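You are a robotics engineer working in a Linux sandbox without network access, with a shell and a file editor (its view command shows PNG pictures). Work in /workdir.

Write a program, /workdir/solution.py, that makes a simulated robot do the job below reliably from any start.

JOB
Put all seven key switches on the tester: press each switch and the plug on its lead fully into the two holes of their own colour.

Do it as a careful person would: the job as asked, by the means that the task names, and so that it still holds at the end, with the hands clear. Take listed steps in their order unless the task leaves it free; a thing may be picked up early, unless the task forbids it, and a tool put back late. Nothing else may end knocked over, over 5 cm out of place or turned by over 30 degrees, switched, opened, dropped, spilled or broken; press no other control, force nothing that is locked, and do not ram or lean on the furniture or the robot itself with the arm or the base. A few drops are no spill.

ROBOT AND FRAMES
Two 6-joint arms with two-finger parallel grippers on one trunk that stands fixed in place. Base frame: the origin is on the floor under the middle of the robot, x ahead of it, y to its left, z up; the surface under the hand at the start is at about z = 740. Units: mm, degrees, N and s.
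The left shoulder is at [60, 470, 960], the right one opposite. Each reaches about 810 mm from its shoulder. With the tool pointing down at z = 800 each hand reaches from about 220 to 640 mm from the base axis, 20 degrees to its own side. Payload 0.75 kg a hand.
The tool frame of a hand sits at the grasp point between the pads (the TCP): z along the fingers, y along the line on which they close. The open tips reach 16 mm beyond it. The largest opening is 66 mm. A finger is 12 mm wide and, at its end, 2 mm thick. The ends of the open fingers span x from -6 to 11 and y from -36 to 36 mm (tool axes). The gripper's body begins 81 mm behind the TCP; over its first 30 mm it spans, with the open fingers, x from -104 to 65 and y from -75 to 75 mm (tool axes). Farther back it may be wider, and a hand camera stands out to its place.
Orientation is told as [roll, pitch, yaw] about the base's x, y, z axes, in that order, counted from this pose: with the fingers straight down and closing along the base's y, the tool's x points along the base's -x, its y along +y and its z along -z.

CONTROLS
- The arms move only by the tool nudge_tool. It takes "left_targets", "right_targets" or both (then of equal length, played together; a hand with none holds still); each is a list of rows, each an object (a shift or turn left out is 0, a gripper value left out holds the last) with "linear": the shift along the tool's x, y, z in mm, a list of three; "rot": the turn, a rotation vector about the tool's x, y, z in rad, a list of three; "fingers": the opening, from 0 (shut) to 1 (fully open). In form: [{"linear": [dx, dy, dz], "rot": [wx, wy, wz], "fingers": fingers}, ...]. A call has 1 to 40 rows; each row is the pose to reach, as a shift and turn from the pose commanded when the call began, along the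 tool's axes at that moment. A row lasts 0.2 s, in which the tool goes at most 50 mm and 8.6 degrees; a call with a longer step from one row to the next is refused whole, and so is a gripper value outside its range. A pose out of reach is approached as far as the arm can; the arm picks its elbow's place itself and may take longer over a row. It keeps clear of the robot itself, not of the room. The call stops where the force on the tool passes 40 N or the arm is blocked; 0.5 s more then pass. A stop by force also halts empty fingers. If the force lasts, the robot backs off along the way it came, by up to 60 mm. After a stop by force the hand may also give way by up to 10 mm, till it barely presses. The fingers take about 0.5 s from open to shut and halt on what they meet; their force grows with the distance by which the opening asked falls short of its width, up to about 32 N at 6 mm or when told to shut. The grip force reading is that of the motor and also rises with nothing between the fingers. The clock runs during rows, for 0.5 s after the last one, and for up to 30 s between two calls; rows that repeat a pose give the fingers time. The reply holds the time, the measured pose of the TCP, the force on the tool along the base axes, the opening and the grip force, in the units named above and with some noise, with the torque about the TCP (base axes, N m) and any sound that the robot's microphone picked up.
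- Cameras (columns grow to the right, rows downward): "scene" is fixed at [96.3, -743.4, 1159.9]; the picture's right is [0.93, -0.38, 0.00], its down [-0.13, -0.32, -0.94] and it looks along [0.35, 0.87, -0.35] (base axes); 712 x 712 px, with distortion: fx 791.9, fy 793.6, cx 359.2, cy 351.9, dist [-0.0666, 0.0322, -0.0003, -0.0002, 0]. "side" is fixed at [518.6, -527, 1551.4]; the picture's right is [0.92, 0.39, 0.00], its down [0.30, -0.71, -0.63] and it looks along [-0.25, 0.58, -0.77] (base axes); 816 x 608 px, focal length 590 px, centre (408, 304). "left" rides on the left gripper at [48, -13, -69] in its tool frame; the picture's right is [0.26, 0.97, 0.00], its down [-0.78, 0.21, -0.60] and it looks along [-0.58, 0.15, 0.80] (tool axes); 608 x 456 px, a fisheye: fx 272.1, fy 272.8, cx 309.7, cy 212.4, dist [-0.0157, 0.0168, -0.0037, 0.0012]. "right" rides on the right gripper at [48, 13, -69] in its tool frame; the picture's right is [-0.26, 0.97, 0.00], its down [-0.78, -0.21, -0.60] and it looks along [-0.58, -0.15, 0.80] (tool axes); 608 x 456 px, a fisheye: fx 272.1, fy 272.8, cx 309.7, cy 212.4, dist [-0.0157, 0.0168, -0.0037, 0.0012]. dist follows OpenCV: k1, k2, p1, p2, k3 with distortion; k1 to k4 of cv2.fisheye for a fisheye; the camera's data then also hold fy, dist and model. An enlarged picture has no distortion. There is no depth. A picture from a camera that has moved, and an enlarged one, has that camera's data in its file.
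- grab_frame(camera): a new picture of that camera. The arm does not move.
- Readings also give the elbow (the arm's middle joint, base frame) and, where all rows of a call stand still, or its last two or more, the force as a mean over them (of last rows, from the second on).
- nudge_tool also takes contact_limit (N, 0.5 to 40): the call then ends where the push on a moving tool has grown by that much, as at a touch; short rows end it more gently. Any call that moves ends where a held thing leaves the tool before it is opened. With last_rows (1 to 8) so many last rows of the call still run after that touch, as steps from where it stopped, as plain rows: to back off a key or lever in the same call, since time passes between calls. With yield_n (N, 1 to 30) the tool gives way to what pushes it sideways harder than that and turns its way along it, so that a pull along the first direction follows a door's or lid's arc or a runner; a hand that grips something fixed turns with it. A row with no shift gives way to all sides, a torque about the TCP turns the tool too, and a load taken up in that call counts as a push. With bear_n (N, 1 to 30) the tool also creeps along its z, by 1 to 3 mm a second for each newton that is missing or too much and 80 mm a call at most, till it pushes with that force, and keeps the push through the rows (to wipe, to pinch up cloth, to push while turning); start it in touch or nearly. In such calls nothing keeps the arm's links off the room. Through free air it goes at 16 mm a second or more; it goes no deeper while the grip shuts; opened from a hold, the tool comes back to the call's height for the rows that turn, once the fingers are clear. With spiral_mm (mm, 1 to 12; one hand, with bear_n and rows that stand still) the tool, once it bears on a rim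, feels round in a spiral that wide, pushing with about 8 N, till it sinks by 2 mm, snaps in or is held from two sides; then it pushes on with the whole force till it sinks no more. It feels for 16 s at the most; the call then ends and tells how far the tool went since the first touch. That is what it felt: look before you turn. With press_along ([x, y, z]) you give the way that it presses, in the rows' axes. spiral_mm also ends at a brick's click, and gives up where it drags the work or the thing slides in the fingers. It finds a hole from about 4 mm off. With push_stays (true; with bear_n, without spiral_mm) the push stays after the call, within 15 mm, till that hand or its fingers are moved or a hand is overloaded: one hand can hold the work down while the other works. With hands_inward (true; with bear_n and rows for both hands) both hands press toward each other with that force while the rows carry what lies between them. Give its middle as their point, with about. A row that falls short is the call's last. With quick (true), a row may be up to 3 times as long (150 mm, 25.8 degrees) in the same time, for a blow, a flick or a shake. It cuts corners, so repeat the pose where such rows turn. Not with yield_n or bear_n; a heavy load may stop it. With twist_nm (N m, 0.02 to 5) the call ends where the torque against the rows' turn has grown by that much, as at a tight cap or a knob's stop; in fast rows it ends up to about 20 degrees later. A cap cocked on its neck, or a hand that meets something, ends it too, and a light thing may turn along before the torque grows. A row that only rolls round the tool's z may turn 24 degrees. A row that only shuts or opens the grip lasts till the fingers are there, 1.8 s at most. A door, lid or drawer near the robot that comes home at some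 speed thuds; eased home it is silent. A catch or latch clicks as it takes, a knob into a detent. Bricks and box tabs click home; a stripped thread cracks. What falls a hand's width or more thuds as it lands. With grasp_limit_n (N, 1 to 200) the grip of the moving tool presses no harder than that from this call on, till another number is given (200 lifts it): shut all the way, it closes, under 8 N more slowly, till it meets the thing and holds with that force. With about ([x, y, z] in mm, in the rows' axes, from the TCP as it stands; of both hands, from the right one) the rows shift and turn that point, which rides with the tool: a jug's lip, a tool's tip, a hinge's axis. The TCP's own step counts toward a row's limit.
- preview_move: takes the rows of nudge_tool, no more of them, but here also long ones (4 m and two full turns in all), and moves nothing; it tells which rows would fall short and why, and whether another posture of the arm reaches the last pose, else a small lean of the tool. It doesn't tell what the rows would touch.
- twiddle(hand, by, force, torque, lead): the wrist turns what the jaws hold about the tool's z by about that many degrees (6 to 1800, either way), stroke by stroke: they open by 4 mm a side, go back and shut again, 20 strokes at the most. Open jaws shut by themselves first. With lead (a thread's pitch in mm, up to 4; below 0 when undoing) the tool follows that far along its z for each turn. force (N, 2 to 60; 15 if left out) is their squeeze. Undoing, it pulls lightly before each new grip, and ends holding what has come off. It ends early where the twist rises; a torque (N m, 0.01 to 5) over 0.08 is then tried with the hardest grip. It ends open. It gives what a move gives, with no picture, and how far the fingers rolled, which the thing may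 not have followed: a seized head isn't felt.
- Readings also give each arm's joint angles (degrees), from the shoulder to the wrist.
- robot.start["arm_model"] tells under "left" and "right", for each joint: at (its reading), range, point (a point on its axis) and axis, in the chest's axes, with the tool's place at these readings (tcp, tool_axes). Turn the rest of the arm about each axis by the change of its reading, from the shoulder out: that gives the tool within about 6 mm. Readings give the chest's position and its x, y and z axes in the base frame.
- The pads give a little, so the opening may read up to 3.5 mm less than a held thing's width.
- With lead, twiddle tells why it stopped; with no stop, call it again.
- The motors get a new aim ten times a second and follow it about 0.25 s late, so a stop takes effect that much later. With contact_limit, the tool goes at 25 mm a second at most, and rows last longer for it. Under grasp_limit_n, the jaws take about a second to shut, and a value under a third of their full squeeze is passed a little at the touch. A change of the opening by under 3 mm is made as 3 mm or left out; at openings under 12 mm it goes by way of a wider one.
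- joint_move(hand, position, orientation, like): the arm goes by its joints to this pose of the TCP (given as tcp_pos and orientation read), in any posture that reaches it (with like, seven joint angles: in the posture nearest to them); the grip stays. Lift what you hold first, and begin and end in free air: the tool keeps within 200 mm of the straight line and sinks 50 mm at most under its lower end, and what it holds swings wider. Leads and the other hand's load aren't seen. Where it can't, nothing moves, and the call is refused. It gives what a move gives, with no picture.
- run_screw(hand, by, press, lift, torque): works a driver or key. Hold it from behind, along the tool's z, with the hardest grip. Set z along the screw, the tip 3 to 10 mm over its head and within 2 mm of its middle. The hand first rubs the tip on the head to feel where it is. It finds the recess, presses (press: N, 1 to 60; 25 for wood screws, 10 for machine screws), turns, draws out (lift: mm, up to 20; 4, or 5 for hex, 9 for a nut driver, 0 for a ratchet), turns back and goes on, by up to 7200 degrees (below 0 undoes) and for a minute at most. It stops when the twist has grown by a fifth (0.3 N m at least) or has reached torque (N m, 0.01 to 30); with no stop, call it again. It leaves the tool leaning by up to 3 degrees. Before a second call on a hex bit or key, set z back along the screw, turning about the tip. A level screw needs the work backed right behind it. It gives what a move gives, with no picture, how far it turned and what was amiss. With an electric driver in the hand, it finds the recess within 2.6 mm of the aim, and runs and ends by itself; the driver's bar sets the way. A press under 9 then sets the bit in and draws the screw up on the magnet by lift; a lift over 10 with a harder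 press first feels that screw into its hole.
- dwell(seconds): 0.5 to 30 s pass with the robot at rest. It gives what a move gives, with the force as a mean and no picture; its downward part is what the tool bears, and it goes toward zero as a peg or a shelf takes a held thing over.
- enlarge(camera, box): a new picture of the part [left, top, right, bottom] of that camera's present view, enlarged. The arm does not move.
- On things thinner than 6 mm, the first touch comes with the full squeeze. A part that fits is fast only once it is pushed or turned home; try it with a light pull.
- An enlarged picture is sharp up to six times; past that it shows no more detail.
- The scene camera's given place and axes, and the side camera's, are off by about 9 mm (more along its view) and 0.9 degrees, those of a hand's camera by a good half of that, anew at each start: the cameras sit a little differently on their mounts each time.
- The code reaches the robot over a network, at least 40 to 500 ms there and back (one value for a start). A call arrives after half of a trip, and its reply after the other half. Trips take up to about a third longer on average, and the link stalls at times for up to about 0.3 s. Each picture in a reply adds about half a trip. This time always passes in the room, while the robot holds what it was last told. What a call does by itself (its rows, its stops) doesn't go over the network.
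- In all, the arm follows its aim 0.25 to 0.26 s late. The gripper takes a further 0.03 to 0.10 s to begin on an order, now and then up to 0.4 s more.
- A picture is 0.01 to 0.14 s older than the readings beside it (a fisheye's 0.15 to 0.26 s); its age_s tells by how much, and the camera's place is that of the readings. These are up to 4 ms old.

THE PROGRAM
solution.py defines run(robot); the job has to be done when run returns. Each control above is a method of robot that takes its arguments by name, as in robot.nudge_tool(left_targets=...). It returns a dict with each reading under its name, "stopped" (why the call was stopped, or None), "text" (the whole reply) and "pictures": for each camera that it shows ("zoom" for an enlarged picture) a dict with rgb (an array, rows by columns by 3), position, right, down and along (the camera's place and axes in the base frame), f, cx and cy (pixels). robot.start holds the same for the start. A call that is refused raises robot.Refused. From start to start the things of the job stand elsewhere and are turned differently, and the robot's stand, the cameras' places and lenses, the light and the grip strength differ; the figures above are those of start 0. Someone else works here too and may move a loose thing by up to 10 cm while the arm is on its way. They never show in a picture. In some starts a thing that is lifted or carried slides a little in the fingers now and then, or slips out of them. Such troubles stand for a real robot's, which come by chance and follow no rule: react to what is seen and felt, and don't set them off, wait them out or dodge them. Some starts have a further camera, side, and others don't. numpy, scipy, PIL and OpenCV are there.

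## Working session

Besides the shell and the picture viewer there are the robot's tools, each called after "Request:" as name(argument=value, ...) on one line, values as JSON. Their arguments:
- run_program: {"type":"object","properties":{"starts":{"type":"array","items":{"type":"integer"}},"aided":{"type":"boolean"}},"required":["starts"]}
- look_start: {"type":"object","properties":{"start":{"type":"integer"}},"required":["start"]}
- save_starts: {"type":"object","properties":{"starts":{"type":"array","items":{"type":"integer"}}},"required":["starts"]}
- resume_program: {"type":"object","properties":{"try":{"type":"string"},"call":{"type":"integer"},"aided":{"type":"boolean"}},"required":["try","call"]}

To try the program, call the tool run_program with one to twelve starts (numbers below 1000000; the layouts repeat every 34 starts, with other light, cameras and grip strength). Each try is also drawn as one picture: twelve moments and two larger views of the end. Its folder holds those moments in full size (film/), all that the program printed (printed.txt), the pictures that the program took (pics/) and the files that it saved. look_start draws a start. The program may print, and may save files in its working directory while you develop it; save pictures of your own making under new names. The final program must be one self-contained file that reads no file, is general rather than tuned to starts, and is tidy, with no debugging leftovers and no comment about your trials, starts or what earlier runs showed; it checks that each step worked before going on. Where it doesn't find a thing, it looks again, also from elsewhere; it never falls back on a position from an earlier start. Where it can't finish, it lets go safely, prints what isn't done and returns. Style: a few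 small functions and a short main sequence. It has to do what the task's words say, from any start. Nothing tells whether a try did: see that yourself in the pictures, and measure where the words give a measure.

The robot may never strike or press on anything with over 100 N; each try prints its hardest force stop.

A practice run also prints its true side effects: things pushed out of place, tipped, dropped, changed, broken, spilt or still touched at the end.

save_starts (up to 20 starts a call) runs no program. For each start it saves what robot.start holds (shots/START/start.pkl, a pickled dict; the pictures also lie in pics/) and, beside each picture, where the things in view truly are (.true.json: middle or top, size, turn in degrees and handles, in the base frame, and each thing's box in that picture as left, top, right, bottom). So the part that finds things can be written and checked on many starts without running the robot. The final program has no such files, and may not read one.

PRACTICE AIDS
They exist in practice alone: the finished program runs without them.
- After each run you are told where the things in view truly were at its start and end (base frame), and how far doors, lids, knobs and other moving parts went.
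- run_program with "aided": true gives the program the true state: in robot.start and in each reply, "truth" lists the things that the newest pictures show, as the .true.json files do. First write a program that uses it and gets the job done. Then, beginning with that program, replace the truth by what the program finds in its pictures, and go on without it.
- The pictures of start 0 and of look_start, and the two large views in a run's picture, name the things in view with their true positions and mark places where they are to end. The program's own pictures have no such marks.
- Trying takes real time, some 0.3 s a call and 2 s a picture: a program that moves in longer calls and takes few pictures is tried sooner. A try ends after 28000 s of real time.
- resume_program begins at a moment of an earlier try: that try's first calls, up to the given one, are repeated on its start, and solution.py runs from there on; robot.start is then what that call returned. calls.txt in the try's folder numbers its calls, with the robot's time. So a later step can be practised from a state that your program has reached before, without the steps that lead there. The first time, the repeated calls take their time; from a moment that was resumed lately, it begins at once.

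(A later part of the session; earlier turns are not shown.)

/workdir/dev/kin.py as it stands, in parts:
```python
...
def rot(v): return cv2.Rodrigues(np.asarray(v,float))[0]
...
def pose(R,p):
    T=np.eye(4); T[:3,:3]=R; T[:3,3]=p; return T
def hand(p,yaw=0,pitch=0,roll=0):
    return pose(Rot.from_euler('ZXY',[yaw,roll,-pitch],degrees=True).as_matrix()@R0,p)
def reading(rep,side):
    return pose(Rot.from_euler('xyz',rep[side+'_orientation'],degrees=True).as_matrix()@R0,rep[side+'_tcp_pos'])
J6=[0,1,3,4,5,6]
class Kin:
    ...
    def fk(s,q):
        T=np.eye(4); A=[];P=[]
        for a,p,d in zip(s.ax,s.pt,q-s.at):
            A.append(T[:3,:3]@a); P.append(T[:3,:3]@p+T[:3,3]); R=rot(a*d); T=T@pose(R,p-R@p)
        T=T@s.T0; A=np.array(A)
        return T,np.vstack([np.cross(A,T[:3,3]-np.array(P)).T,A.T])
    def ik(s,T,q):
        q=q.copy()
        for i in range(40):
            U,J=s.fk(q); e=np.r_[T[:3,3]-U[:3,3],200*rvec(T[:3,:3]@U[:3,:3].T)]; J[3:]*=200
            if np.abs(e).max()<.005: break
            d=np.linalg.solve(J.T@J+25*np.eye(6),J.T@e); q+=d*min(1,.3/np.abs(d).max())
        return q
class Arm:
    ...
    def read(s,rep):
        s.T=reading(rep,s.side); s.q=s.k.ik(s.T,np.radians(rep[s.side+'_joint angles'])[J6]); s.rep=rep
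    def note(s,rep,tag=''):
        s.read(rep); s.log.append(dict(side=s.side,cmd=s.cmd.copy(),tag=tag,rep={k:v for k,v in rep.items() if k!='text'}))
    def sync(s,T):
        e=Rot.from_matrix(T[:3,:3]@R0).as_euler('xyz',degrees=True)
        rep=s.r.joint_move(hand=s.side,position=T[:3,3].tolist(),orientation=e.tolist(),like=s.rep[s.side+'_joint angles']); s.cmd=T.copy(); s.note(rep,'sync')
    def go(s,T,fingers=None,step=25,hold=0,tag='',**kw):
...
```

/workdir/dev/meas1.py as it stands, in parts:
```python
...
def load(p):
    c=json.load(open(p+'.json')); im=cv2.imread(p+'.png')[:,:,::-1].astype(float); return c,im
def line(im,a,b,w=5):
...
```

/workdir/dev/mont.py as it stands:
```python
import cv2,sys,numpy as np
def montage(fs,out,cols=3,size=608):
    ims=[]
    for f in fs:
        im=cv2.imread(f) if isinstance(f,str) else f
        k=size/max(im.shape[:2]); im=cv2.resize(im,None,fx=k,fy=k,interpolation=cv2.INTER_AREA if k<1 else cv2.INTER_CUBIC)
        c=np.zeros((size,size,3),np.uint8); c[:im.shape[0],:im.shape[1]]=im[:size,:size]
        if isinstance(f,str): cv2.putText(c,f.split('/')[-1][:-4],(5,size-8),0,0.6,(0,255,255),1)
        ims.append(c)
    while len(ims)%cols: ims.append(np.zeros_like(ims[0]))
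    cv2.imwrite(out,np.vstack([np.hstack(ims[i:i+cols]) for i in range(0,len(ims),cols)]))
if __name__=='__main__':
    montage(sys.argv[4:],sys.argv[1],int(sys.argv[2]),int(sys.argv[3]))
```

```bash
cd /workdir; cat > dev/an1.py <<'EOF'
import sys; sys.path.insert(0,'dev')
from kin import *
np.set_printoptions(precision=2,suppress=True,linewidth=200)
for s in (0,4,8,17,23,31):
    start,log=pickle.load(open(f'runs/008_start{s}/log.pkl','rb'))
    for side in('right','left'):
        k=Kin(start,side); rows=[]; prev=None
        for l in log:
            if l['side']!=side or l['tag'].startswith('pic'): continue
            rep=l['rep']; T=reading(rep,side); qr=np.radians(rep[side+'_joint angles'])[J6]
            q=k.ik(T,qr); qc=k.ik(l['cmd'],q); J=k.fk(q)[1]; J[:3]/=1000
            tau=J.T@np.r_[rep[side+'_ft_force'],rep[side+'_moment']]
            if prev is not None: rows.append((l['tag'],q,qc-q,q-prev,tau,q-qr))
            if s==0 and side=='right' and prev is not None: print(l['tag'][:4].ljust(4),'e',np.degrees(qc-q),'dq',np.degrees(q-prev))
            prev=q
        E=np.degrees([r[2] for r in rows]);D=np.degrees([r[3] for r in rows]);Tq=np.array([r[4] for r in rows]);rd=np.array([r[0]=='rand' for r in rows])
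        print(s,side,'ikerr',np.degrees(np.abs([r[5] for r in rows]).max()).round(2))
        print('  K',np.array([np.polyfit(E[:,j],Tq[:,j],1)[0] for j in range(6)]),' e+',np.array([E[rd&(D[:,j]>.15),j].mean() for j in range(6)]),' e-',np.array([E[rd&(D[:,j]<-.15),j].mean() for j in range(6)]),'sd',np.array([E[rd&(D[:,j]>.15),j].std() for j in range(6)]))
EOF
python3 dev/an1.py 2>&1 | grep -v Warn
```

```text
  print('  K',np.array([np.polyfit(E[:,j],Tq[:,j],1)[0] for j in range(6)]),' e+',np.array([E[rd&(D[:,j]>.15),j].mean() for j in range(6)]),' e-',np.array([E[rd&(D[:,j]<-.15),j].mean() for j in range(6)]),'sd',np.array([E[rd&(D[:,j]>.15),j].std() for j in range(6)]))
  ret = ret.dtype.type(ret / rcount)
     e [ 0.36 -0.12 -0.82 -0.06  0.36  0.28] dq [  6.58  23.41 -15.52   5.21  -0.79   5.2 ]
     e [ 0.16 -0.17 -0.95 -0.22  0.4  -0.  ] dq [ 20.13  17.09 -25.14 -13.27   0.38  24.25]
     e [ 0.26 -0.15 -0.46 -0.56 -0.02  0.43] dq [ 11.07  10.33   1.46 -19.79 -11.37  23.59]
     e [-0.39 -2.25  0.1   0.2  -0.44 -0.7 ] dq [-11.3  -19.51  38.13  -6.44 -28.83 -15.67]
     e [-0.11 -0.13 -0.78  0.03  0.21  0.33] dq [ -1.41   5.77 -17.37  21.63  26.5   15.76]
     e [-0.11 -2.09  0.32 -0.53 -0.37  0.45] dq [ -8.59 -15.01  31.73 -30.36 -25.51   2.16]
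     e [ 0.1  -0.33 -0.63 -0.02  0.02 -0.4 ] dq [ 12.73  16.29 -29.16  10.04  14.91  -1.32]
     e [-0.13  0.05 -1.37 -0.06  0.69 -0.08] dq [-12.04   6.63 -27.28  30.34  23.34 -35.79]
     e [-0.13  0.01 -1.26 -0.06  0.61 -0.16] dq [-0.    0.04 -0.11 -0.01  0.08  0.09]
     e [-0.04 -0.34 -0.61 -0.26  0.2   0.14] dq [-0.09  0.35 -0.65  0.2   0.41 -0.3 ]
     e [-0.03 -0.44 -0.52 -0.26  0.21  0.15] dq [-0.01  0.1  -0.09  0.   -0.01 -0.01]
     e [-0.03 -0.41 -0.6  -0.13  0.12  0.2 ] dq [-0.   -0.03  0.08 -0.13  0.09 -0.05]
     e [-0.02 -0.42 -0.62 -0.12  0.3   0.19] dq [-0.01  0.02  0.02 -0.01 -0.18  0.  ]
     e [ 0.23 -1.19 -0.03 -0.21 -0.04  0.11] dq [  6.13  -0.02   9.71 -23.28 -17.06  20.95]
rand e [ 0.25 -0.1  -0.91  0.13 -0.12 -0.2 ] dq [ 0.01  0.53 -0.4   1.45 -0.67  0.  ]
rand e [ 0.15 -2.08 -0.16 -0.35  0.39  0.21] dq [ 0.86  0.03  0.71 -3.2   1.25  0.05]
rand e [-0.25 -0.67 -0.5  -0.02 -0.61 -0.  ] dq [-0.79 -0.05 -0.55  1.37 -1.47 -0.33]
rand e [-0.13 -2.56  0.12 -0.51  0.23  0.42] dq [-0.42 -0.    0.99 -0.2   0.56  1.89]
rand e [ 0.02 -0.88 -0.66  0.03 -0.42 -0.23] dq [ 1.67 -0.02  0.03 -0.56 -0.64  0.61]
rand e [-0.18 -2.77 -0.22  0.01  0.09 -0.12] dq [-0.87 -0.31 -0.15  2.02  1.3  -0.32]
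rand e [-0.22 -1.24 -0.48 -0.55 -0.06 -0.31] dq [-1.1  -0.04 -0.33 -2.29  0.26 -0.08]
rand e [ 0.18 -2.21  0.23  0.07 -0.09 -0.05] dq [ 0.93  0.    0.66  1.17 -0.49 -0.65]
rand e [-0.26 -0.41 -0.41  0.39 -0.31 -0.22] dq [-0.63  0.22  0.07  0.79 -1.05  0.36]
rand e [-0.08 -2.77  0.12 -0.19  0.4  -0.02] dq [-0.07 -0.3   0.09  0.88  2.03 -1.52]
rand e [ 0.05 -2.71 -0.54  0.03 -0.08 -0.56] dq [ 0.06 -0.33 -0.1  -0.79  0.31 -0.22]
rand e [-0.11 -0.4  -0.01  0.4  -0.36 -0.03] dq [ 0.02 -0.03  0.05  0.6  -2.46  0.27]
rand e [ 0.24 -1.18 -0.7  -0.3   0.25 -0.05] dq [ 1.28 -0.01 -0.08 -3.06  1.48  1.76]
rand e [ 0.02 -0.16 -0.4   0.18  0.32 -0.36] dq [ 0.06  0.65 -0.04  0.4   0.31 -2.52]
rand e [ 0.03 -2.97  0.16 -0.08 -0.46  0.05] dq [-0.01 -0.16  0.03 -0.07 -0.79  0.01]
rand e [-0.13 -2.48 -0.65 -0.31 -0.33  0.3 ] dq [-0.17 -0.07 -0.74 -0.4  -0.59  0.17]
dwel e [-0.12 -2.39 -0.38 -0.21 -0.33  0.21] dq [-0.01 -0.09 -0.27 -0.11  0.01  0.1 ]
     e [-0.48 -1.67 -0.12  0.36  0.44 -0.46] dq [-23.74 -45.68  34.71  27.31  17.64 -38.05]
0 right ikerr 0.2
  K [-1.05 -0.29 -3.84 -0.09  0.25 -0.01]  e+ [ 0.15 -0.22  0.06  0.12  0.19  0.03]  e- [-0.2  -2.8  -0.64 -0.28 -0.34 -0.19] sd [0.08 0.13 0.16 0.19 0.18 0.25]
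0 left ikerr 0.14
  K [-0.43 -0.45 -3.21 -0.05  0.4  -0.  ]  e+ [ 0.11 -0.17 -0.11  0.07  0.22  0.02]  e- [-0.18 -2.52 -0.75 -0.12 -0.24 -0.16] sd [0.04 0.06 0.13 0.13 0.21 0.23]
4 right ikerr 0.22
  K [-0.92 -0.1  -3.28 -0.07 -0.93  0.06]  e+ [ 0.18 -0.36 -0.19  0.19  0.34 -0.04]  e- [-0.2  -2.41 -0.76 -0.44 -0.17 -0.22] sd [0.05 0.05 0.37 0.12 0.25 0.26]
4 left ikerr 0.13
  K [-1.09 -0.45 -3.49  0.02  1.   -0.  ]  e+ [ 0.14 -0.28  0.05 -0.03  0.12  0.23]  e- [-0.21 -2.5  -0.81 -0.23 -0.17 -0.17] sd [0.05 0.14 0.14 0.15 0.14 0.17]
8 right ikerr 0.2
  K [-0.93 -0.2  -4.05 -0.14 -0.5  -0.01]  e+ [ 0.2  -0.39 -0.05  0.1   0.31  0.08]  e- [-0.16 -2.6  -0.66 -0.28 -0.25  0.01] sd [0.08 0.13 0.28 0.28 0.35 0.3 ]
8 left ikerr 0.15
  K [-0.87 -0.6  -3.4   0.01 -0.16  0.04]  e+ [ 0.15 -0.48 -0.01  0.03  0.08  0.02]  e- [-0.18 -2.74 -0.64 -0.34 -0.26 -0.02] sd [0.07 0.   0.34 0.18 0.23 0.35]
17 right ikerr 0.21
  K [-1.34 -0.22 -4.14 -0.06 -0.44  0.02]  e+ [ 0.11 -0.24  0.23  0.04  0.11  0.09]  e- [-0.21 -2.93 -0.6  -0.33 -0.17 -0.12] sd [0.12 0.17 0.25 0.18 0.24 0.2 ]
17 left ikerr 0.15
  K [-0.29 -0.49 -3.35 -0.17 -0.78 -0.01]  e+ [ 0.16 -0.35 -0.08  0.03  0.32  0.11]  e- [-0.18   nan -0.69 -0.25 -0.26 -0.16] sd [0.09 0.   0.18 0.24 0.14 0.25]
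23 right ikerr 0.16
  K [-1.13 -0.22 -4.12 -0.09  0.02  0.02]  e+ [ 0.14 -0.42  0.14  0.01  0.14 -0.02]  e- [-0.17 -2.62 -0.75 -0.29 -0.31 -0.05] sd [0.07 0.13 0.18 0.15 0.22 0.23]
23 left ikerr 0.18
  K [-1.31 -0.51 -3.89 -0.03 -0.64  0.02]  e+ [ 0.16 -0.34  0.12  0.12  0.16  0.15]  e- [-0.19 -2.62 -0.87 -0.37 -0.28 -0.13] sd [0.06 0.03 0.23 0.13 0.2  0.28]
31 right ikerr 0.15
  K [-0.68 -0.23 -2.82 -0.01  0.81  0.03]  e+ [ 0.16 -0.21  0.28 -0.12  0.18  0.05]  e- [-0.3  -2.8  -0.58 -0.4  -0.46  0.13] sd [0.11 0.05 0.2  0.24 0.22 0.1 ]
31 left ikerr 0.13
  K [-1.06 -0.53 -2.68 -0.01  0.33 -0.01]  e+ [ 0.17 -0.23 -0.02 -0.03  0.2   0.32]  e- [-0.18   nan -0.58 -0.28 -0.48 -0.29] sd [0.05 0.12 0.32 0.27 0.21 0.23]
```

```bash
cd /workdir; cat > dev/an1.py <<'EOF'
import sys; sys.path.insert(0,'dev')
from kin import *
np.set_printoptions(precision=2,suppress=True,linewidth=200)
X=[];Y=[];W=[]
for s in (0,4,8,17,23,31):
    start,log=pickle.load(open(f'runs/008_start{s}/log.pkl','rb'))
    side='right'
    k=Kin(start,side); x=[];y=[];w=[]
    for l in log:
        if l['side']!=side or l['tag']!='rand': continue
        rep=l['rep']; T=reading(rep,side); qr=np.radians(rep[side+'_joint angles'])[J6]
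        q=k.ik(T,qr); qc=k.ik(l['cmd'],q); J=k.fk(q)[1]; J[:3]/=1000
        x.append(np.degrees(qc-q)); y.append(J.T@np.r_[rep[side+'_ft_force'],rep[side+'_moment']]); w.append(J[:3].T@rep[side+'_ft_force'])
    X+=list(x-np.mean(x,0));Y+=list(y-np.mean(y,0));W+=list(w-np.mean(w,0))
    if s==0: print(np.c_[x,y][:8], np.degrees(q))
print(np.linalg.lstsq(np.array(X),np.array(Y),rcond=None)[0].T)
print([l['keys'] for l in log if 'keys' in l][-1],[l['keys'] for l in log if 'keys' in l][0])
import mont
ims=[]
for s in (0,4,8,17,23,31):
    start,log=pickle.load(open(f'runs/008_start{s}/log.pkl','rb'))
    for side in('right','left'):
        P=[l['pic']['rgb'][:,:,::-1] for l in log if 'pic' in l and l['side']==side]
        ims+=[P[4],P[8 if side=='right' else 10]]
mont.montage(ims,'tmp/a.png',6,320)
EOF
python3 dev/an1.py 2>&1 | grep -v Warn
```

```text
[[ 0.25 -0.1  -0.91  0.13 -0.12 -0.2  -1.07  0.05  2.12  0.05  1.68  0.  ]
 [ 0.15 -2.08 -0.16 -0.35  0.39  0.21  0.54  0.26 -1.96 -0.13 -1.61  0.04]
 [-0.25 -0.67 -0.5  -0.02 -0.61 -0.   -0.62  0.07  1.94  0.11  1.47 -0.05]
 [-0.13 -2.56  0.12 -0.51  0.23  0.42  0.79 -0.2  -2.53 -0.18 -1.84  0.05]
 [ 0.02 -0.88 -0.66  0.03 -0.42 -0.23 -0.36  1.13  2.48  0.37  1.45 -0.02]
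 [-0.18 -2.77 -0.22  0.01  0.09 -0.12  1.03  1.2  -0.76  0.14 -1.1   0.01]
 [-0.22 -1.24 -0.48 -0.55 -0.06 -0.31  0.24  1.03  2.11  0.53  0.93  0.04]
 [ 0.18 -2.21  0.23  0.07 -0.09 -0.05  0.77 -0.39 -2.25 -0.24 -1.37 -0.01]] [ 53.95  34.41  81.98 -32.87  50.04  69.69]
[[-0.62 -0.26  0.83  0.34  0.44  0.18]
 [-0.   -0.63 -1.71 -0.43 -0.43 -0.07]
 [-0.37  0.68 -3.1  -1.52 -1.24 -0.52]
 [-0.23  0.02 -0.41 -0.39 -0.08 -0.11]
 [-0.06  0.7  -1.67 -0.77 -1.04 -0.27]
 [-0.   -0.01 -0.02 -0.09  0.   -0.03]]
['stopped', 'text', '2.11 times; it has an f, cx and cy of its own', 'pictures'] ['stopped', 'text', 'taken', 'pictures']
```

View /workdir/tmp/a.png

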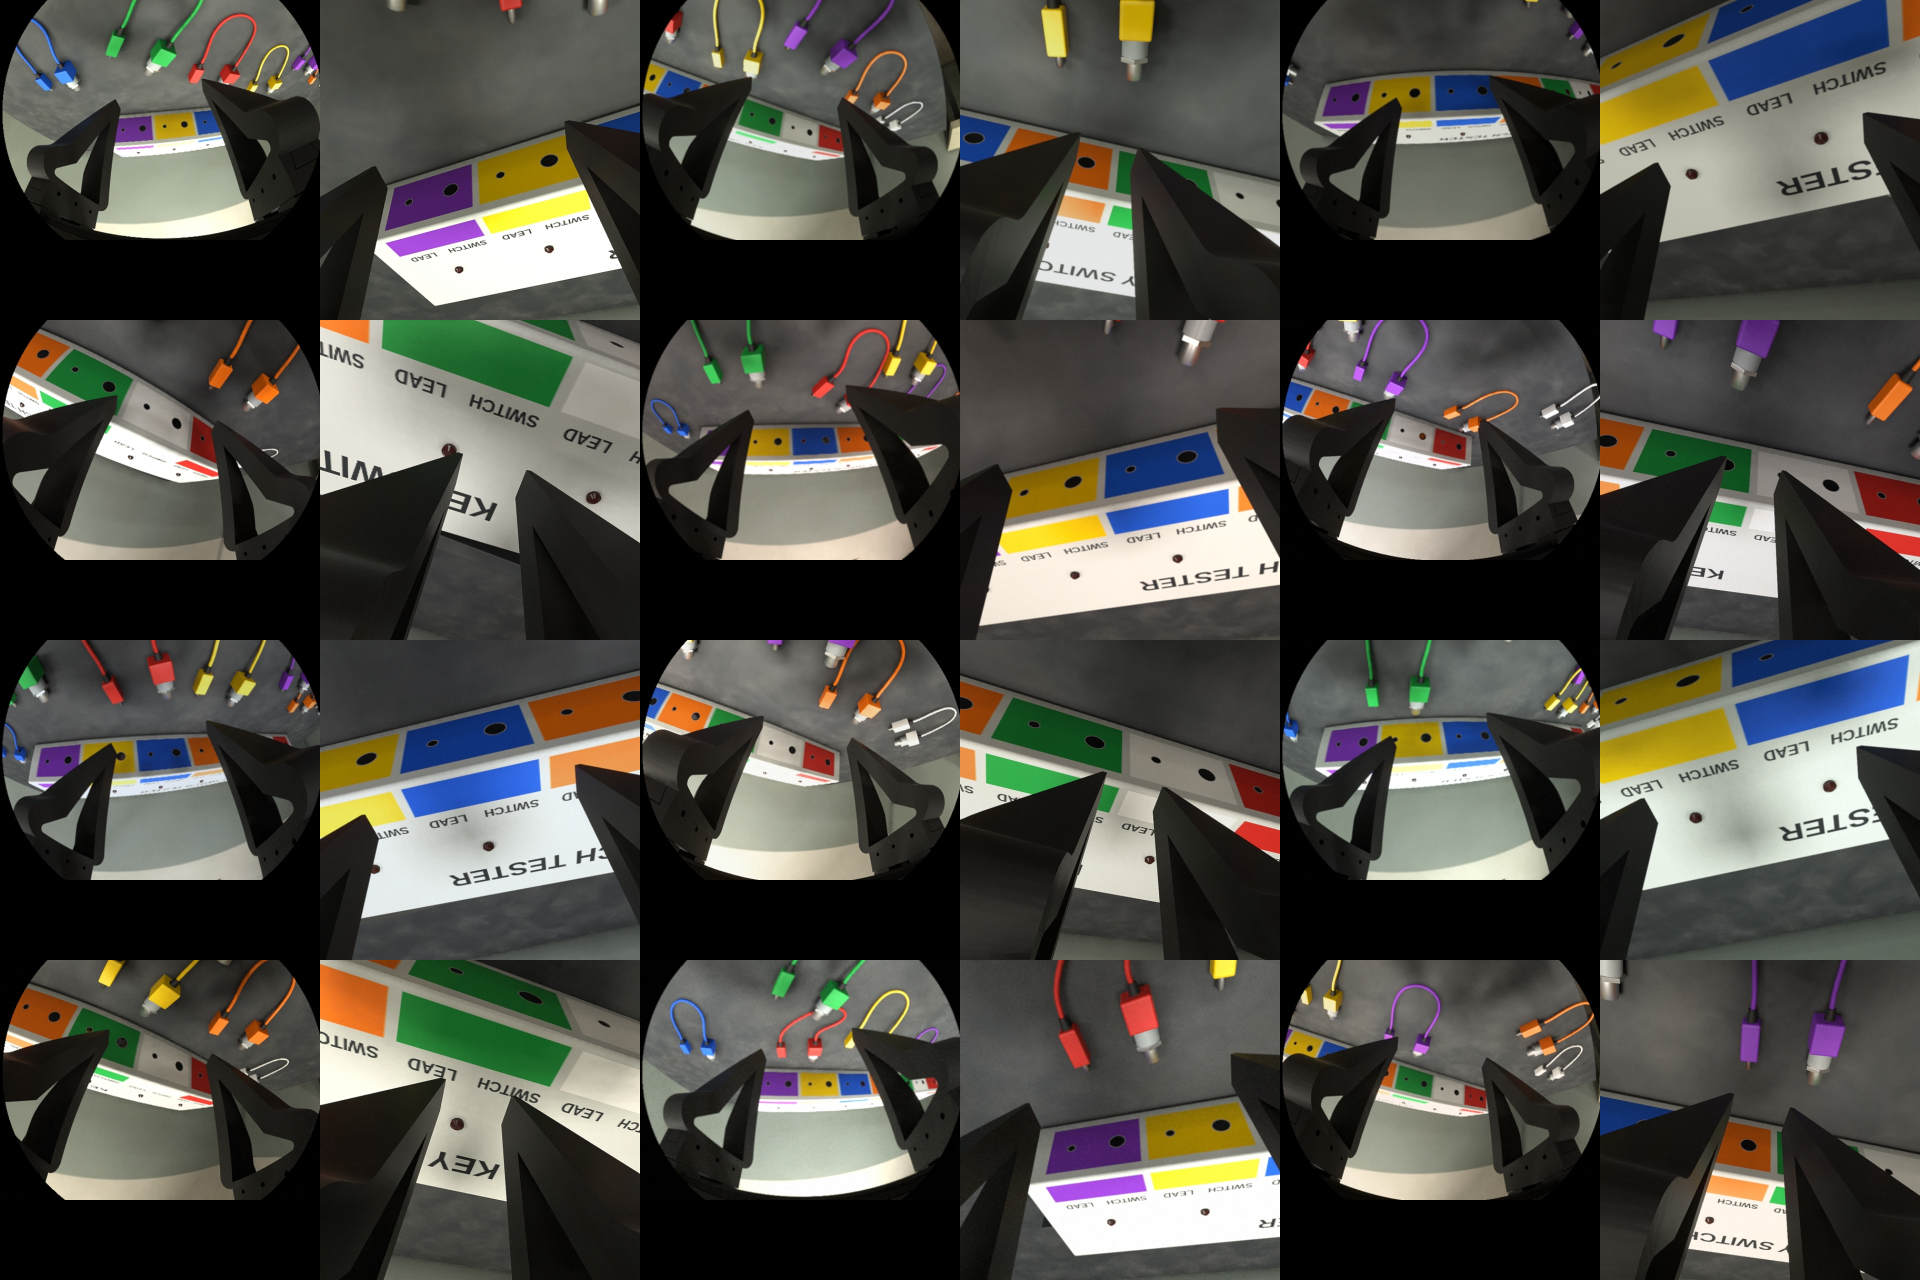

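```bash
cd /workdir; cat dev/kin.py > solution.py; cat >> solution.py <<'EOF'
def run(robot):
    log=[]
    a=Arm(robot,'right',log)
    a.sync(hand([400,-200,950],0,30))
    a.go(hand([480,-100,880],0,30),hold=2)
    q0=a.k.ik(a.cmd,a.q)
    for i in range(3): a.note(robot.dwell(seconds=1),'dwell')
    for j,st,n in((0,.1,6),(1,.3,8),(2,.2,6),(3,.2,5),(4,.2,5)):
        seq=list(range(1,n+1))+list(range(n-1,-n-1,-1))+list(range(-n+1,1))
        for s in seq:
            qc=q0.copy(); qc[j]+=np.radians(st*s)
            a.go(a.k.fk(qc)[0],tag='j%d'%j)
    qc=q0+np.radians([2,-3,3,3,3,3]); a.go(a.k.fk(qc)[0],tag='step')
    for i in range(8): a.note(robot.dwell(seconds=.5),'dwell')
    a.note(robot.dwell(seconds=10),'dwell')
    pickle.dump((({k:v for k,v in robot.start.items()}),log),open('log.pkl','wb'))
EOF
cat > dev/an1.py <<'EOF'
import sys; sys.path.insert(0,'dev')
from kin import *
import glob
np.set_printoptions(precision=2,suppress=True,linewidth=200)
start,log=pickle.load(open(sorted(glob.glob('runs/*/log.pkl'))[-1],'rb'))
side='right';k=Kin(start,side);R=[]
for l in log[1:]:
    rep=l['rep']; T=reading(rep,side); qr=np.radians(rep[side+'_joint angles'])[J6]
    q=k.ik(T,qr); qc=k.ik(l['cmd'],q); J=k.fk(q)[1]; J[:3]/=1000
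    R.append((l['tag'],np.degrees(qc),np.degrees(q),J.T@np.r_[rep[side+'_ft_force'],rep[side+'_moment']],np.r_[rep[side+'_ft_force'],rep[side+'_moment']]))
q0=R[0][1]; print(q0)
for r in R:
    if r[0] in('dwell','step',''): print(r[0],r[1]-r[2],r[4])
im=np.full((900,1500,3),255,np.uint8)
cols=[(0,0,255),(0,160,0),(255,0,0),(0,160,200),(200,0,200),(100,100,100)]
for j in range(5):
    rr=[r for r in R if r[0]=='j%d'%j]
    x=np.array([r[1][j]-q0[j] for r in rr]); sc=130/np.abs(x).max()
    for row,(Y,ys) in enumerate(((np.array([r[2]-q0 for r in rr]),sc*.6),(np.array([r[3] for r in rr]),35),(np.array([r[4] for r in rr]),15))):
        o=np.array([150+300*j,150+300*row]); cv2.line(im,tuple((o-[140,0]).tolist()),tuple((o+[140,0]).tolist()),(200,200,200))
        for c in range(6):
            y=Y[:,c]-(Y[:,c].mean())
            cv2.polylines(im,[(o+np.c_[x*sc,-y*ys]).astype(np.int32)],False,cols[c],1,cv2.LINE_AA)
    print(j,np.array([r[1][j]-r[2][j] for r in rr]))
cv2.imwrite('tmp/a.png',im)
EOF
```

```text
(no output)
```

Request:
run_program(starts=[8])

```text
start 8: the program ran to its end; ended at 144 s after 135 calls; force stops 0; side effects: none; picture: runs/009_start8/film.png
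truly, at the start (base frame, mm): red switch lead middle [368.0, -58.0, 744.0]; red key switch middle [442.0, -54.0, 750.0], turned -118.0 degrees; red test plug middle [420.0, -101.0, 746.0], turned -118.0 degrees; white switch lead middle [259.0, 325.0, 744.0]; white key switch middle [319.0, 363.0, 750.0], turned -81.0 degrees; white test plug middle [330.0, 312.0, 746.0], turned -80.0 degrees; green switch lead middle [319.0, -209.0, 744.0]; green key switch middle [384.0, -179.0, 750.0], turned -88.0 degrees; green test plug middle [388.0, -231.0, 746.0], turned -88.0 degrees; orange switch lead middle [390.0, 235.0, 744.0]; orange key switch middle [460.0, 247.0, 750.0], turned -102.0 degrees; orange test plug middle [451.0, 196.0, 746.0], turned -102.0 degrees; blue switch lead middle [458.0, -383.0, 744.0]; blue key switch middle [528.0, -371.0, 750.0], turned -103.0 degrees; blue test plug middle [518.0, -423.0, 746.0], turned -103.0 degrees; yellow switch lead middle [294.0, -14.0, 744.0]
truly, at the end (base frame, mm): red switch lead middle [368.0, -58.0, 744.0]; red key switch middle [442.0, -54.0, 750.0], turned -118.0 degrees; red test plug middle [420.0, -101.0, 746.0], turned -118.0 degrees; white switch lead middle [259.0, 325.0, 744.0]; white key switch middle [319.0, 363.0, 750.0], turned -81.0 degrees; white test plug middle [330.0, 312.0, 746.0], turned -80.0 degrees; green switch lead middle [319.0, -209.0, 744.0]; green key switch middle [384.0, -179.0, 750.0], turned -88.0 degrees; green test plug middle [388.0, -231.0, 746.0], turned -88.0 degrees; orange switch lead middle [390.0, 235.0, 744.0]; orange key switch middle [460.0, 247.0, 750.0], turned -102.0 degrees; orange test plug middle [451.0, 196.0, 746.0], turned -102.0 degrees; blue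 switch lead middle [458.0, -383.0, 744.0]; blue key switch middle [528.0, -371.0, 750.0], turned -103.0 degrees; blue test plug middle [518.0, -423.0, 746.0], turned -103.0 degrees; yellow switch lead middle [294.0, -14.0, 744.0]
```

```bash
cd /workdir; python3 dev/an1.py
```

```text
[ 49.12  33.65  80.68 -29.97  49.1   65.67]
 [ 0.25 -0.44 -0.94 -0.13  0.48  0.05] [-6.6  -8.3  -0.4   0.16 -0.09  0.12]
dwell [ 0.21 -0.45 -0.9  -0.01  0.48 -0.05] [-5.6  -7.6  -0.3   0.17 -0.11  0.1 ]
dwell [ 0.22 -0.5  -0.75 -0.06  0.39  0.02] [-4.8  -6.9   0.6   0.15 -0.12  0.09]
dwell [ 0.19 -0.53 -0.67 -0.07  0.34  0.03] [-3.7  -5.5   0.3   0.11 -0.11  0.08]
step [ 0.28 -2.92  0.17  0.24  0.51  0.24] [ 7.2   8.3  -2.9   0.16 -0.12  0.11]
dwell [ 0.25 -2.82  0.09  0.12  0.45  0.3 ] [ 6.5   7.   -3.1   0.17 -0.13  0.13]
dwell [ 0.24 -2.78  0.03  0.13  0.46  0.28] [ 6.1   6.3  -3.6   0.14 -0.1   0.11]
dwell [ 0.2  -2.76  0.04  0.17  0.32  0.22] [ 6.3   6.1  -2.9   0.09 -0.1   0.09]
dwell [ 0.19 -2.7  -0.04  0.17  0.33  0.21] [ 4.7   5.9  -2.6   0.12 -0.09  0.07]
dwell [ 0.18 -2.67 -0.05  0.17  0.31  0.22] [ 5.1   5.8  -2.9   0.11 -0.07  0.12]
dwell [ 0.17 -2.62 -0.1   0.17  0.3   0.2 ] [ 4.9   6.   -3.8   0.11 -0.05  0.09]
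dwell [ 0.14 -2.58 -0.16  0.18  0.31  0.16] [ 4.6   5.2  -2.1   0.07 -0.09  0.06]
dwell [ 0.14 -2.55 -0.17  0.18  0.29  0.16] [ 4.    4.1  -3.3   0.05 -0.08  0.07]
dwell [ 0.09 -2.21 -0.34  0.15  0.35  0.2 ] [ 1.7   3.4  -2.4   0.   -0.05  0.08]
0 [ 0.22  0.27  0.23  0.12  0.19  0.28  0.17  0.06 -0.06 -0.16 -0.2  -0.1  -0.16 -0.05 -0.02 -0.04 -0.16 -0.11  0.02  0.15  0.23  0.21  0.06  0.15]
1 [-0.53 -0.25 -0.17 -0.5  -0.26 -0.23 -0.51 -0.32 -0.65 -0.97 -1.28 -1.58 -1.88 -2.15 -2.45 -2.69 -2.75 -2.99 -2.85 -2.95 -2.81 -3.   -2.63 -2.79 -2.44 -2.09 -1.78 -1.51 -1.2  -0.9  -0.65 -0.32]
2 [-0.08 -0.13  0.06 -0.17 -0.05 -0.13 -0.37 -0.56 -0.43 -0.6  -0.79 -0.59 -0.76 -0.75 -0.54 -0.55 -0.48 -0.32 -0.15  0.08  0.   -0.01 -0.13 -0.06]
3 [ 0.03  0.25  0.2   0.17  0.36  0.02 -0.12 -0.33 -0.5  -0.7  -0.15 -0.48 -0.51 -0.29 -0.47 -0.28 -0.26 -0.18  0.02  0.08]
4 [ 0.09  0.31  0.    0.27  0.36  0.12 -0.05  0.01 -0.17 -0.38 -0.32 -0.53 -0.61  0.16  0.01  0.22  0.31  0.42  0.67  0.33]
```

View /workdir/tmp/a.png

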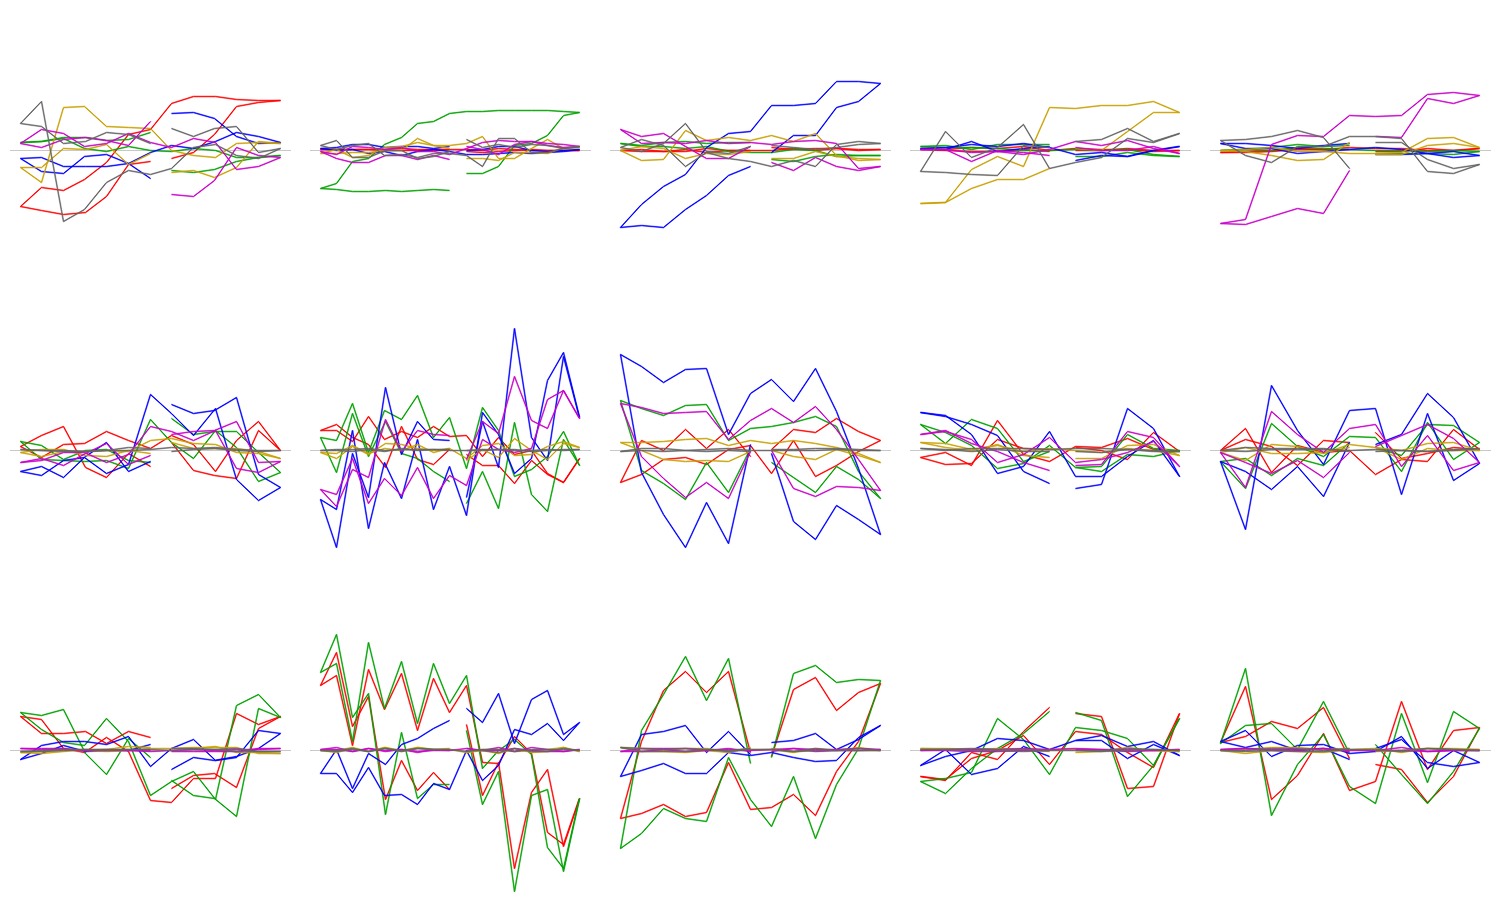

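```bash
cd /workdir; cat > dev/an2.py <<'EOF'
import sys; sys.path.insert(0,'dev')
from kin import *
import mont
start,log=pickle.load(open('runs/008_start23/log.pkl','rb'))
P=[l for l in log if 'pic' in l and l['side']=='right']
g=lambda im:(255*(im[:,:,::-1]/255.)**.5).astype(np.uint8)
for i in(1,8,9,11): print(P[i]['rep']['right_opening'],{k:v for k,v in P[i]['pic'].items() if k in('f','cx','cy')})
mont.montage([g(P[i]['pic']['rgb']) for i in(7,8,9,11)],'tmp/a.png',2,760)
EOF
python3 dev/an2.py
```

```text
65.9 {'f': 272.1, 'cx': 309.7, 'cy': 212.4}
65.9 {'f': 575.2, 'cx': 303.0, 'cy': 367.6}
33.1 {'f': 575.2, 'cx': 303.0, 'cy': 367.6}
12.0 {'f': 575.2, 'cx': 303.0, 'cy': 367.6}
```

View /workdir/tmp/a.png

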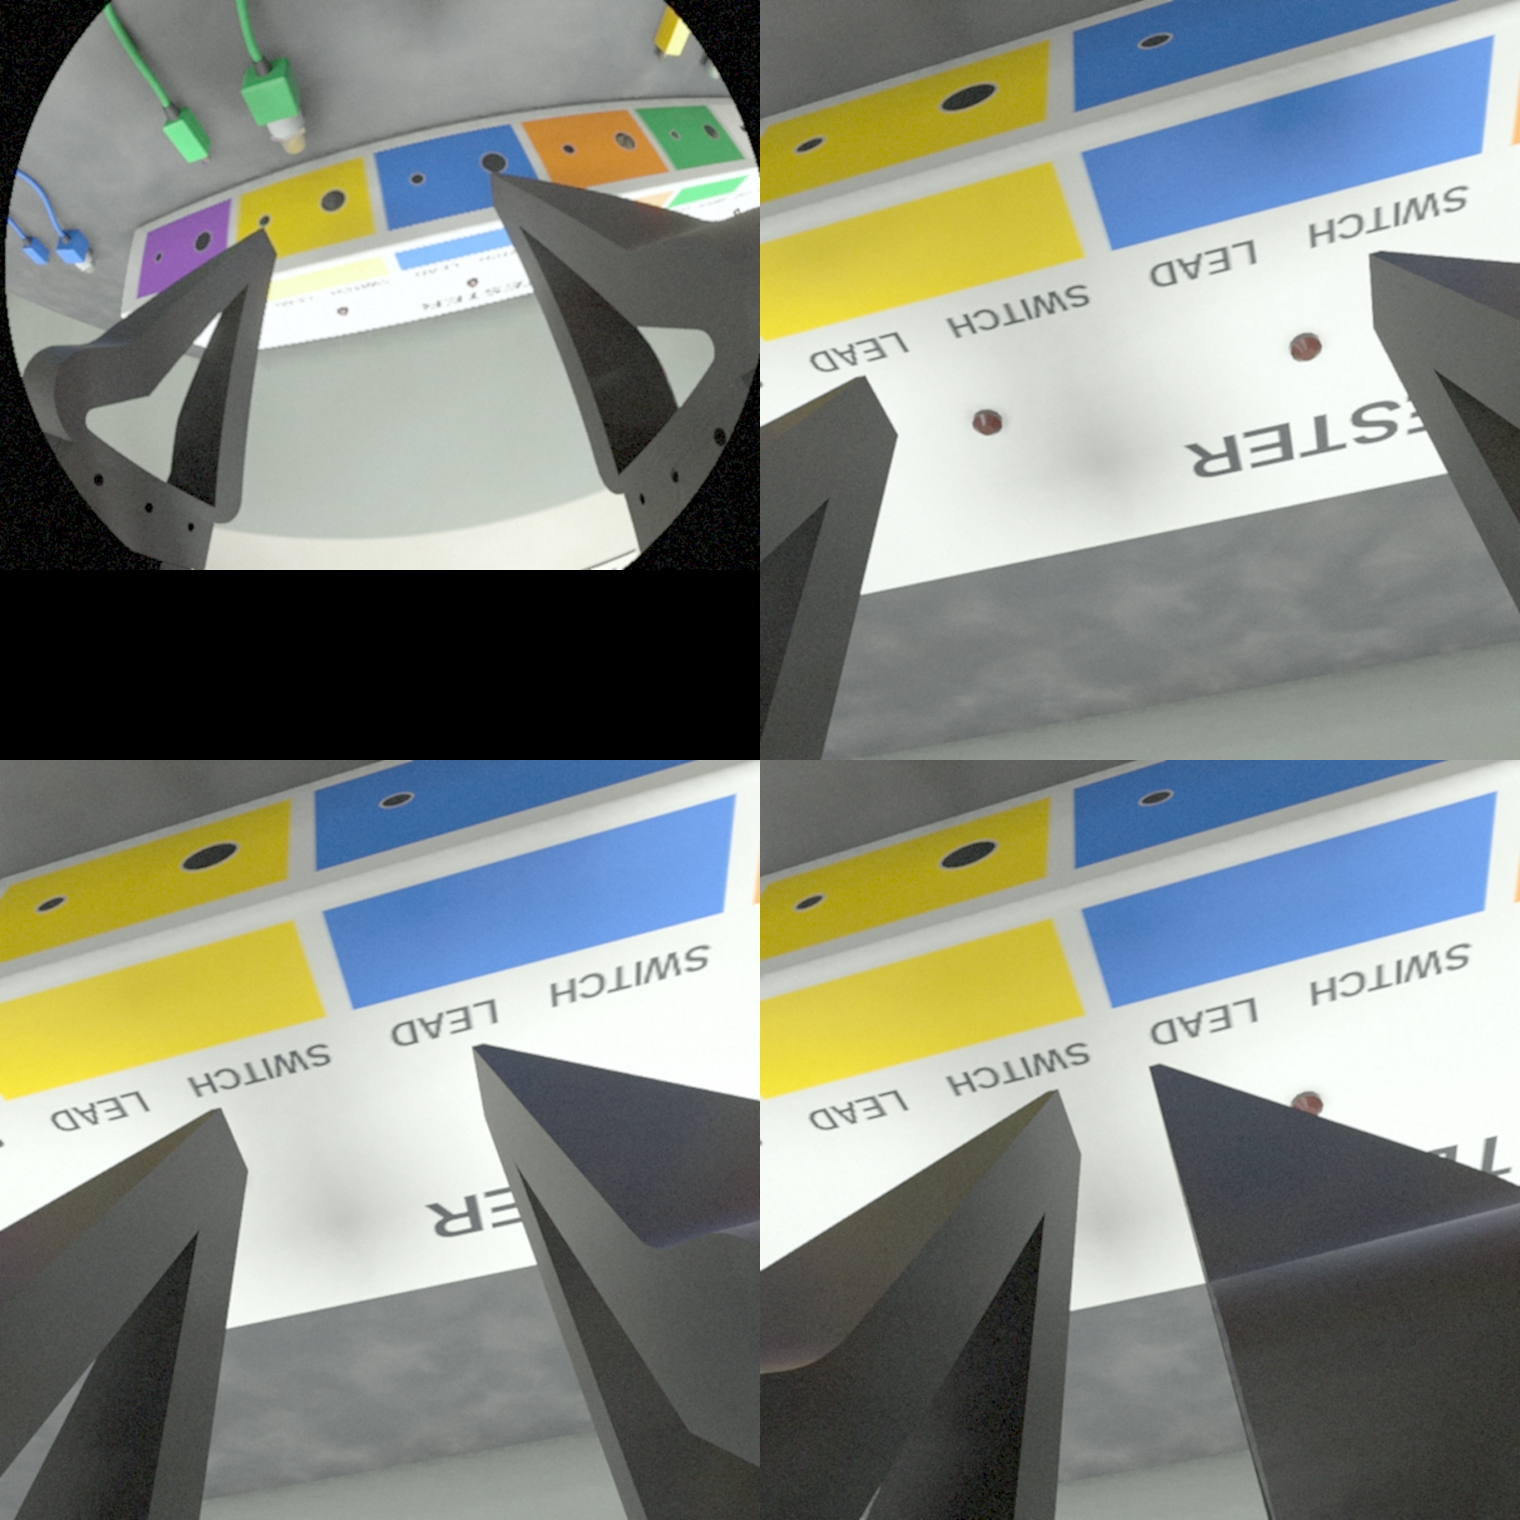

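```bash
cd /workdir; cat > dev/an2.py <<'EOF'
import numpy as np
from scipy.optimize import least_squares
from scipy.spatial.transform import Rotation as Rot
import pickle,sys; sys.path.insert(0,'dev')
from kin import *
np.set_printoptions(precision=2,suppress=True,linewidth=200)
start,log=pickle.load(open('runs/008_start23/log.pkl','rb'))
for side in('right','left'):
  M=[]
  for l in log:
    if 'pic' in l and l['side']==side:
        p=l['pic'];M.append(np.linalg.inv(reading(l['rep'],side))@pose(np.array([p['right'],p['down'],p['along']]).T,p['position']))
  print(side,np.round(np.mean(M,0),4).tolist(),np.std(M,0)[:3,3])
  if side=='right': C=np.mean(M,0)
f,cx,cy=575.2,303.0,367.6
O={65.9:(760,0),33.1:(0,760),12.:(760,760)}
pts=[(65.9,-1,'A',865,376),(65.9,-1,'B',897,435),(65.9,-1,'C',857,378),(65.9,1,'A',1369,254),(65.9,1,'B',1375,328),(65.9,1,'C',1379,252),
(33.1,-1,'A',220,1108),(33.1,-1,'B',247,1170),(33.1,-1,'C',212,1110),(33.1,1,'A',473,1047),(33.1,1,'B',485,1115),(33.1,1,'C',484,1044),(33.1,1,'D',650,1245),
(12.,-1,'A',1057,1090),(12.,-1,'B',1081,1153),(12.,1,'A',1150,1067),(12.,1,'C',1159,1064),(12.,1,'D',1212,1283)]
lns=[(65.9,-1,'BF',822,758),(65.9,-1,'CE',760,427),(65.9,1,'BF',1520,612),(65.9,1,'CE',1520,263),(65.9,1,'AD',1520,318),(33.1,-1,'BF',199,1519),(33.1,-1,'CE',0,1230),(33.1,1,'BF',630,1519),(33.1,1,'CE',760,1100),(12.,-1,'BF',1054,1519),(12.,-1,'CE',760,1270),(12.,1,'CE',1520,1186)]
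def model(x):
    return dict(A=[x[0],x[14],x[1]],B=[-6,x[14],16],C=[x[0],x[14]+x[2],x[1]],D=[x[3],x[14],x[4]],E=[x[5],x[6],-20],F=[x[7],x[14],-30])
def pr(x,o,s,k):
    P=np.array(model(x)[k],float);P[1]=s*(P[1]+o/2)
    q=(rot(x[11:14])@C[:3,:3]).T@(P-C[:3,3]-x[8:11]); return q[:2]/q[2]*f+[cx,cy]
def res(x):
    r=[]
    for o,s,k,u,v in pts: r+=list(pr(x,o,s,k)-(np.array([u,v])-O[o])*.8)
    for o,s,k,u,v in lns:
        a,b=pr(x,o,s,k[0]),pr(x,o,s,k[1]);d=(b-a)/np.linalg.norm(b-a);w=(np.array([u,v])-O[o])*.8-a;r.append(d[0]*w[1]-d[1]*w[0])
    return np.r_[r,x[11:14]/.01]
s=least_squares(res,[6,16,2,25,-30,20,20,-6,0,0,0,0,0,0,0]);print(s.fun);print({k:np.round(v,1).tolist() for k,v in model(s.x).items()},s.x[8:11],np.degrees(s.x[11:14]))
EOF
python3 dev/an2.py
```

```text
right [[-0.2544, -0.7758, -0.5774, 48.2915], [0.9671, -0.204, -0.152, 12.7017], [0.0001, -0.5971, 0.8022, -69.2035], [0.0, 0.0, 0.0, 1.0]] [0.29 0.38 0.24]
left [[0.2574, -0.7747, -0.5776, 47.7924], [0.9663, 0.2074, 0.1526, -11.6888], [0.0016, -0.5974, 0.802, -69.9983], [0.0, 0.0, 0.0, 1.0]] [0.61 0.74 0.42]
[-1.78 -1.59  2.44 -1.2   2.14 -2.61 -2.32  2.78 -7.91  1.65 -7.48  3.73 -4.71  0.19 -2.93  0.42 -0.87 -0.82  8.01 -0.82  5.46  0.21  1.96  0.95 -0.29 -0.86 -7.59  0.99 -7.76  1.93 12.66 -2.52  8.16
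 -0.75 -8.15  2.32 -8.32 -2.92  5.16 -1.65 -0.99  4.6  -1.8  -1.06  3.1  14.93  3.74 -0.25 -5.08  0.   -3.52]
{'A': [5.7, 2.3, 14.1], 'B': [-6.0, 2.3, 16.0], 'C': [5.7, 2.8, 14.1], 'D': [21.7, 2.3, -48.8], 'E': [15.4, 11.2, -20.0], 'F': [-10.8, 2.3, -30.0]} [-1.82 -3.51 -7.23] [-2.91  0.   -2.01]
```

```bash
cd /workdir; python3 - <<'EOF'
import re
s=open('dev/an2.py').read()
s=s.replace("F=[x[7],x[14],-30]","F=[x[7],x[14]+x[17],-30]").replace("D=[x[3],x[14],x[4]]","D=[x[3],x[14]+x[18],x[4]]")
s=s.replace("P[1]=s*(P[1]+o/2)","P[1]=s*(P[1]+o/2+{65.9:0,33.1:x[15],12.:x[16]}[o])")
s=s.replace("[6,16,2,25,-30,20,20,-6,0,0,0,0,0,0,0]","[6,16,2,25,-30,20,20,-6,0,0,0,0,0,0,0,0,0,0,0]").replace("x[11:14]/.01]","x[11:14]/.01,x[14]*10]")
s+="\nprint(s.x[15:])\n"
open('dev/an2.py','w').write(s)
EOF
python3 dev/an2.py | tail -n +3
```

```text
[ 0.32 -0.34  0.5  -0.39 -0.04 -0.32 -0.11  0.17 -0.31 -0.72  0.41 -0.29  0.07 -0.06 -0.14 -0.06 -0.66  0.06 -0.19  0.01  1.03  0.8  -0.96  0.48  0.21  0.05 -0.   -0.49 -0.9   0.38 -0.32  0.05  0.22
  0.58 -0.16 -0.18  0.01  0.22  0.75  0.06 -0.3   0.09 -0.06 -0.13 -0.49  0.45 -0.27  0.14  0.56  0.   -0.02  0.  ]
{'A': [3.7, 0.0, 16.2], 'B': [-6.0, 0.0, 16.0], 'C': [3.7, 1.2, 16.2], 'D': [14.9, 5.9, -37.7], 'E': [11.6, 16.8, -20.0], 'F': [-22.5, 4.6, -30.0]} [-7.23  2.27  2.22] [ 0.32  0.   -0.01]
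[0.03 0.08 4.61 5.94]
```

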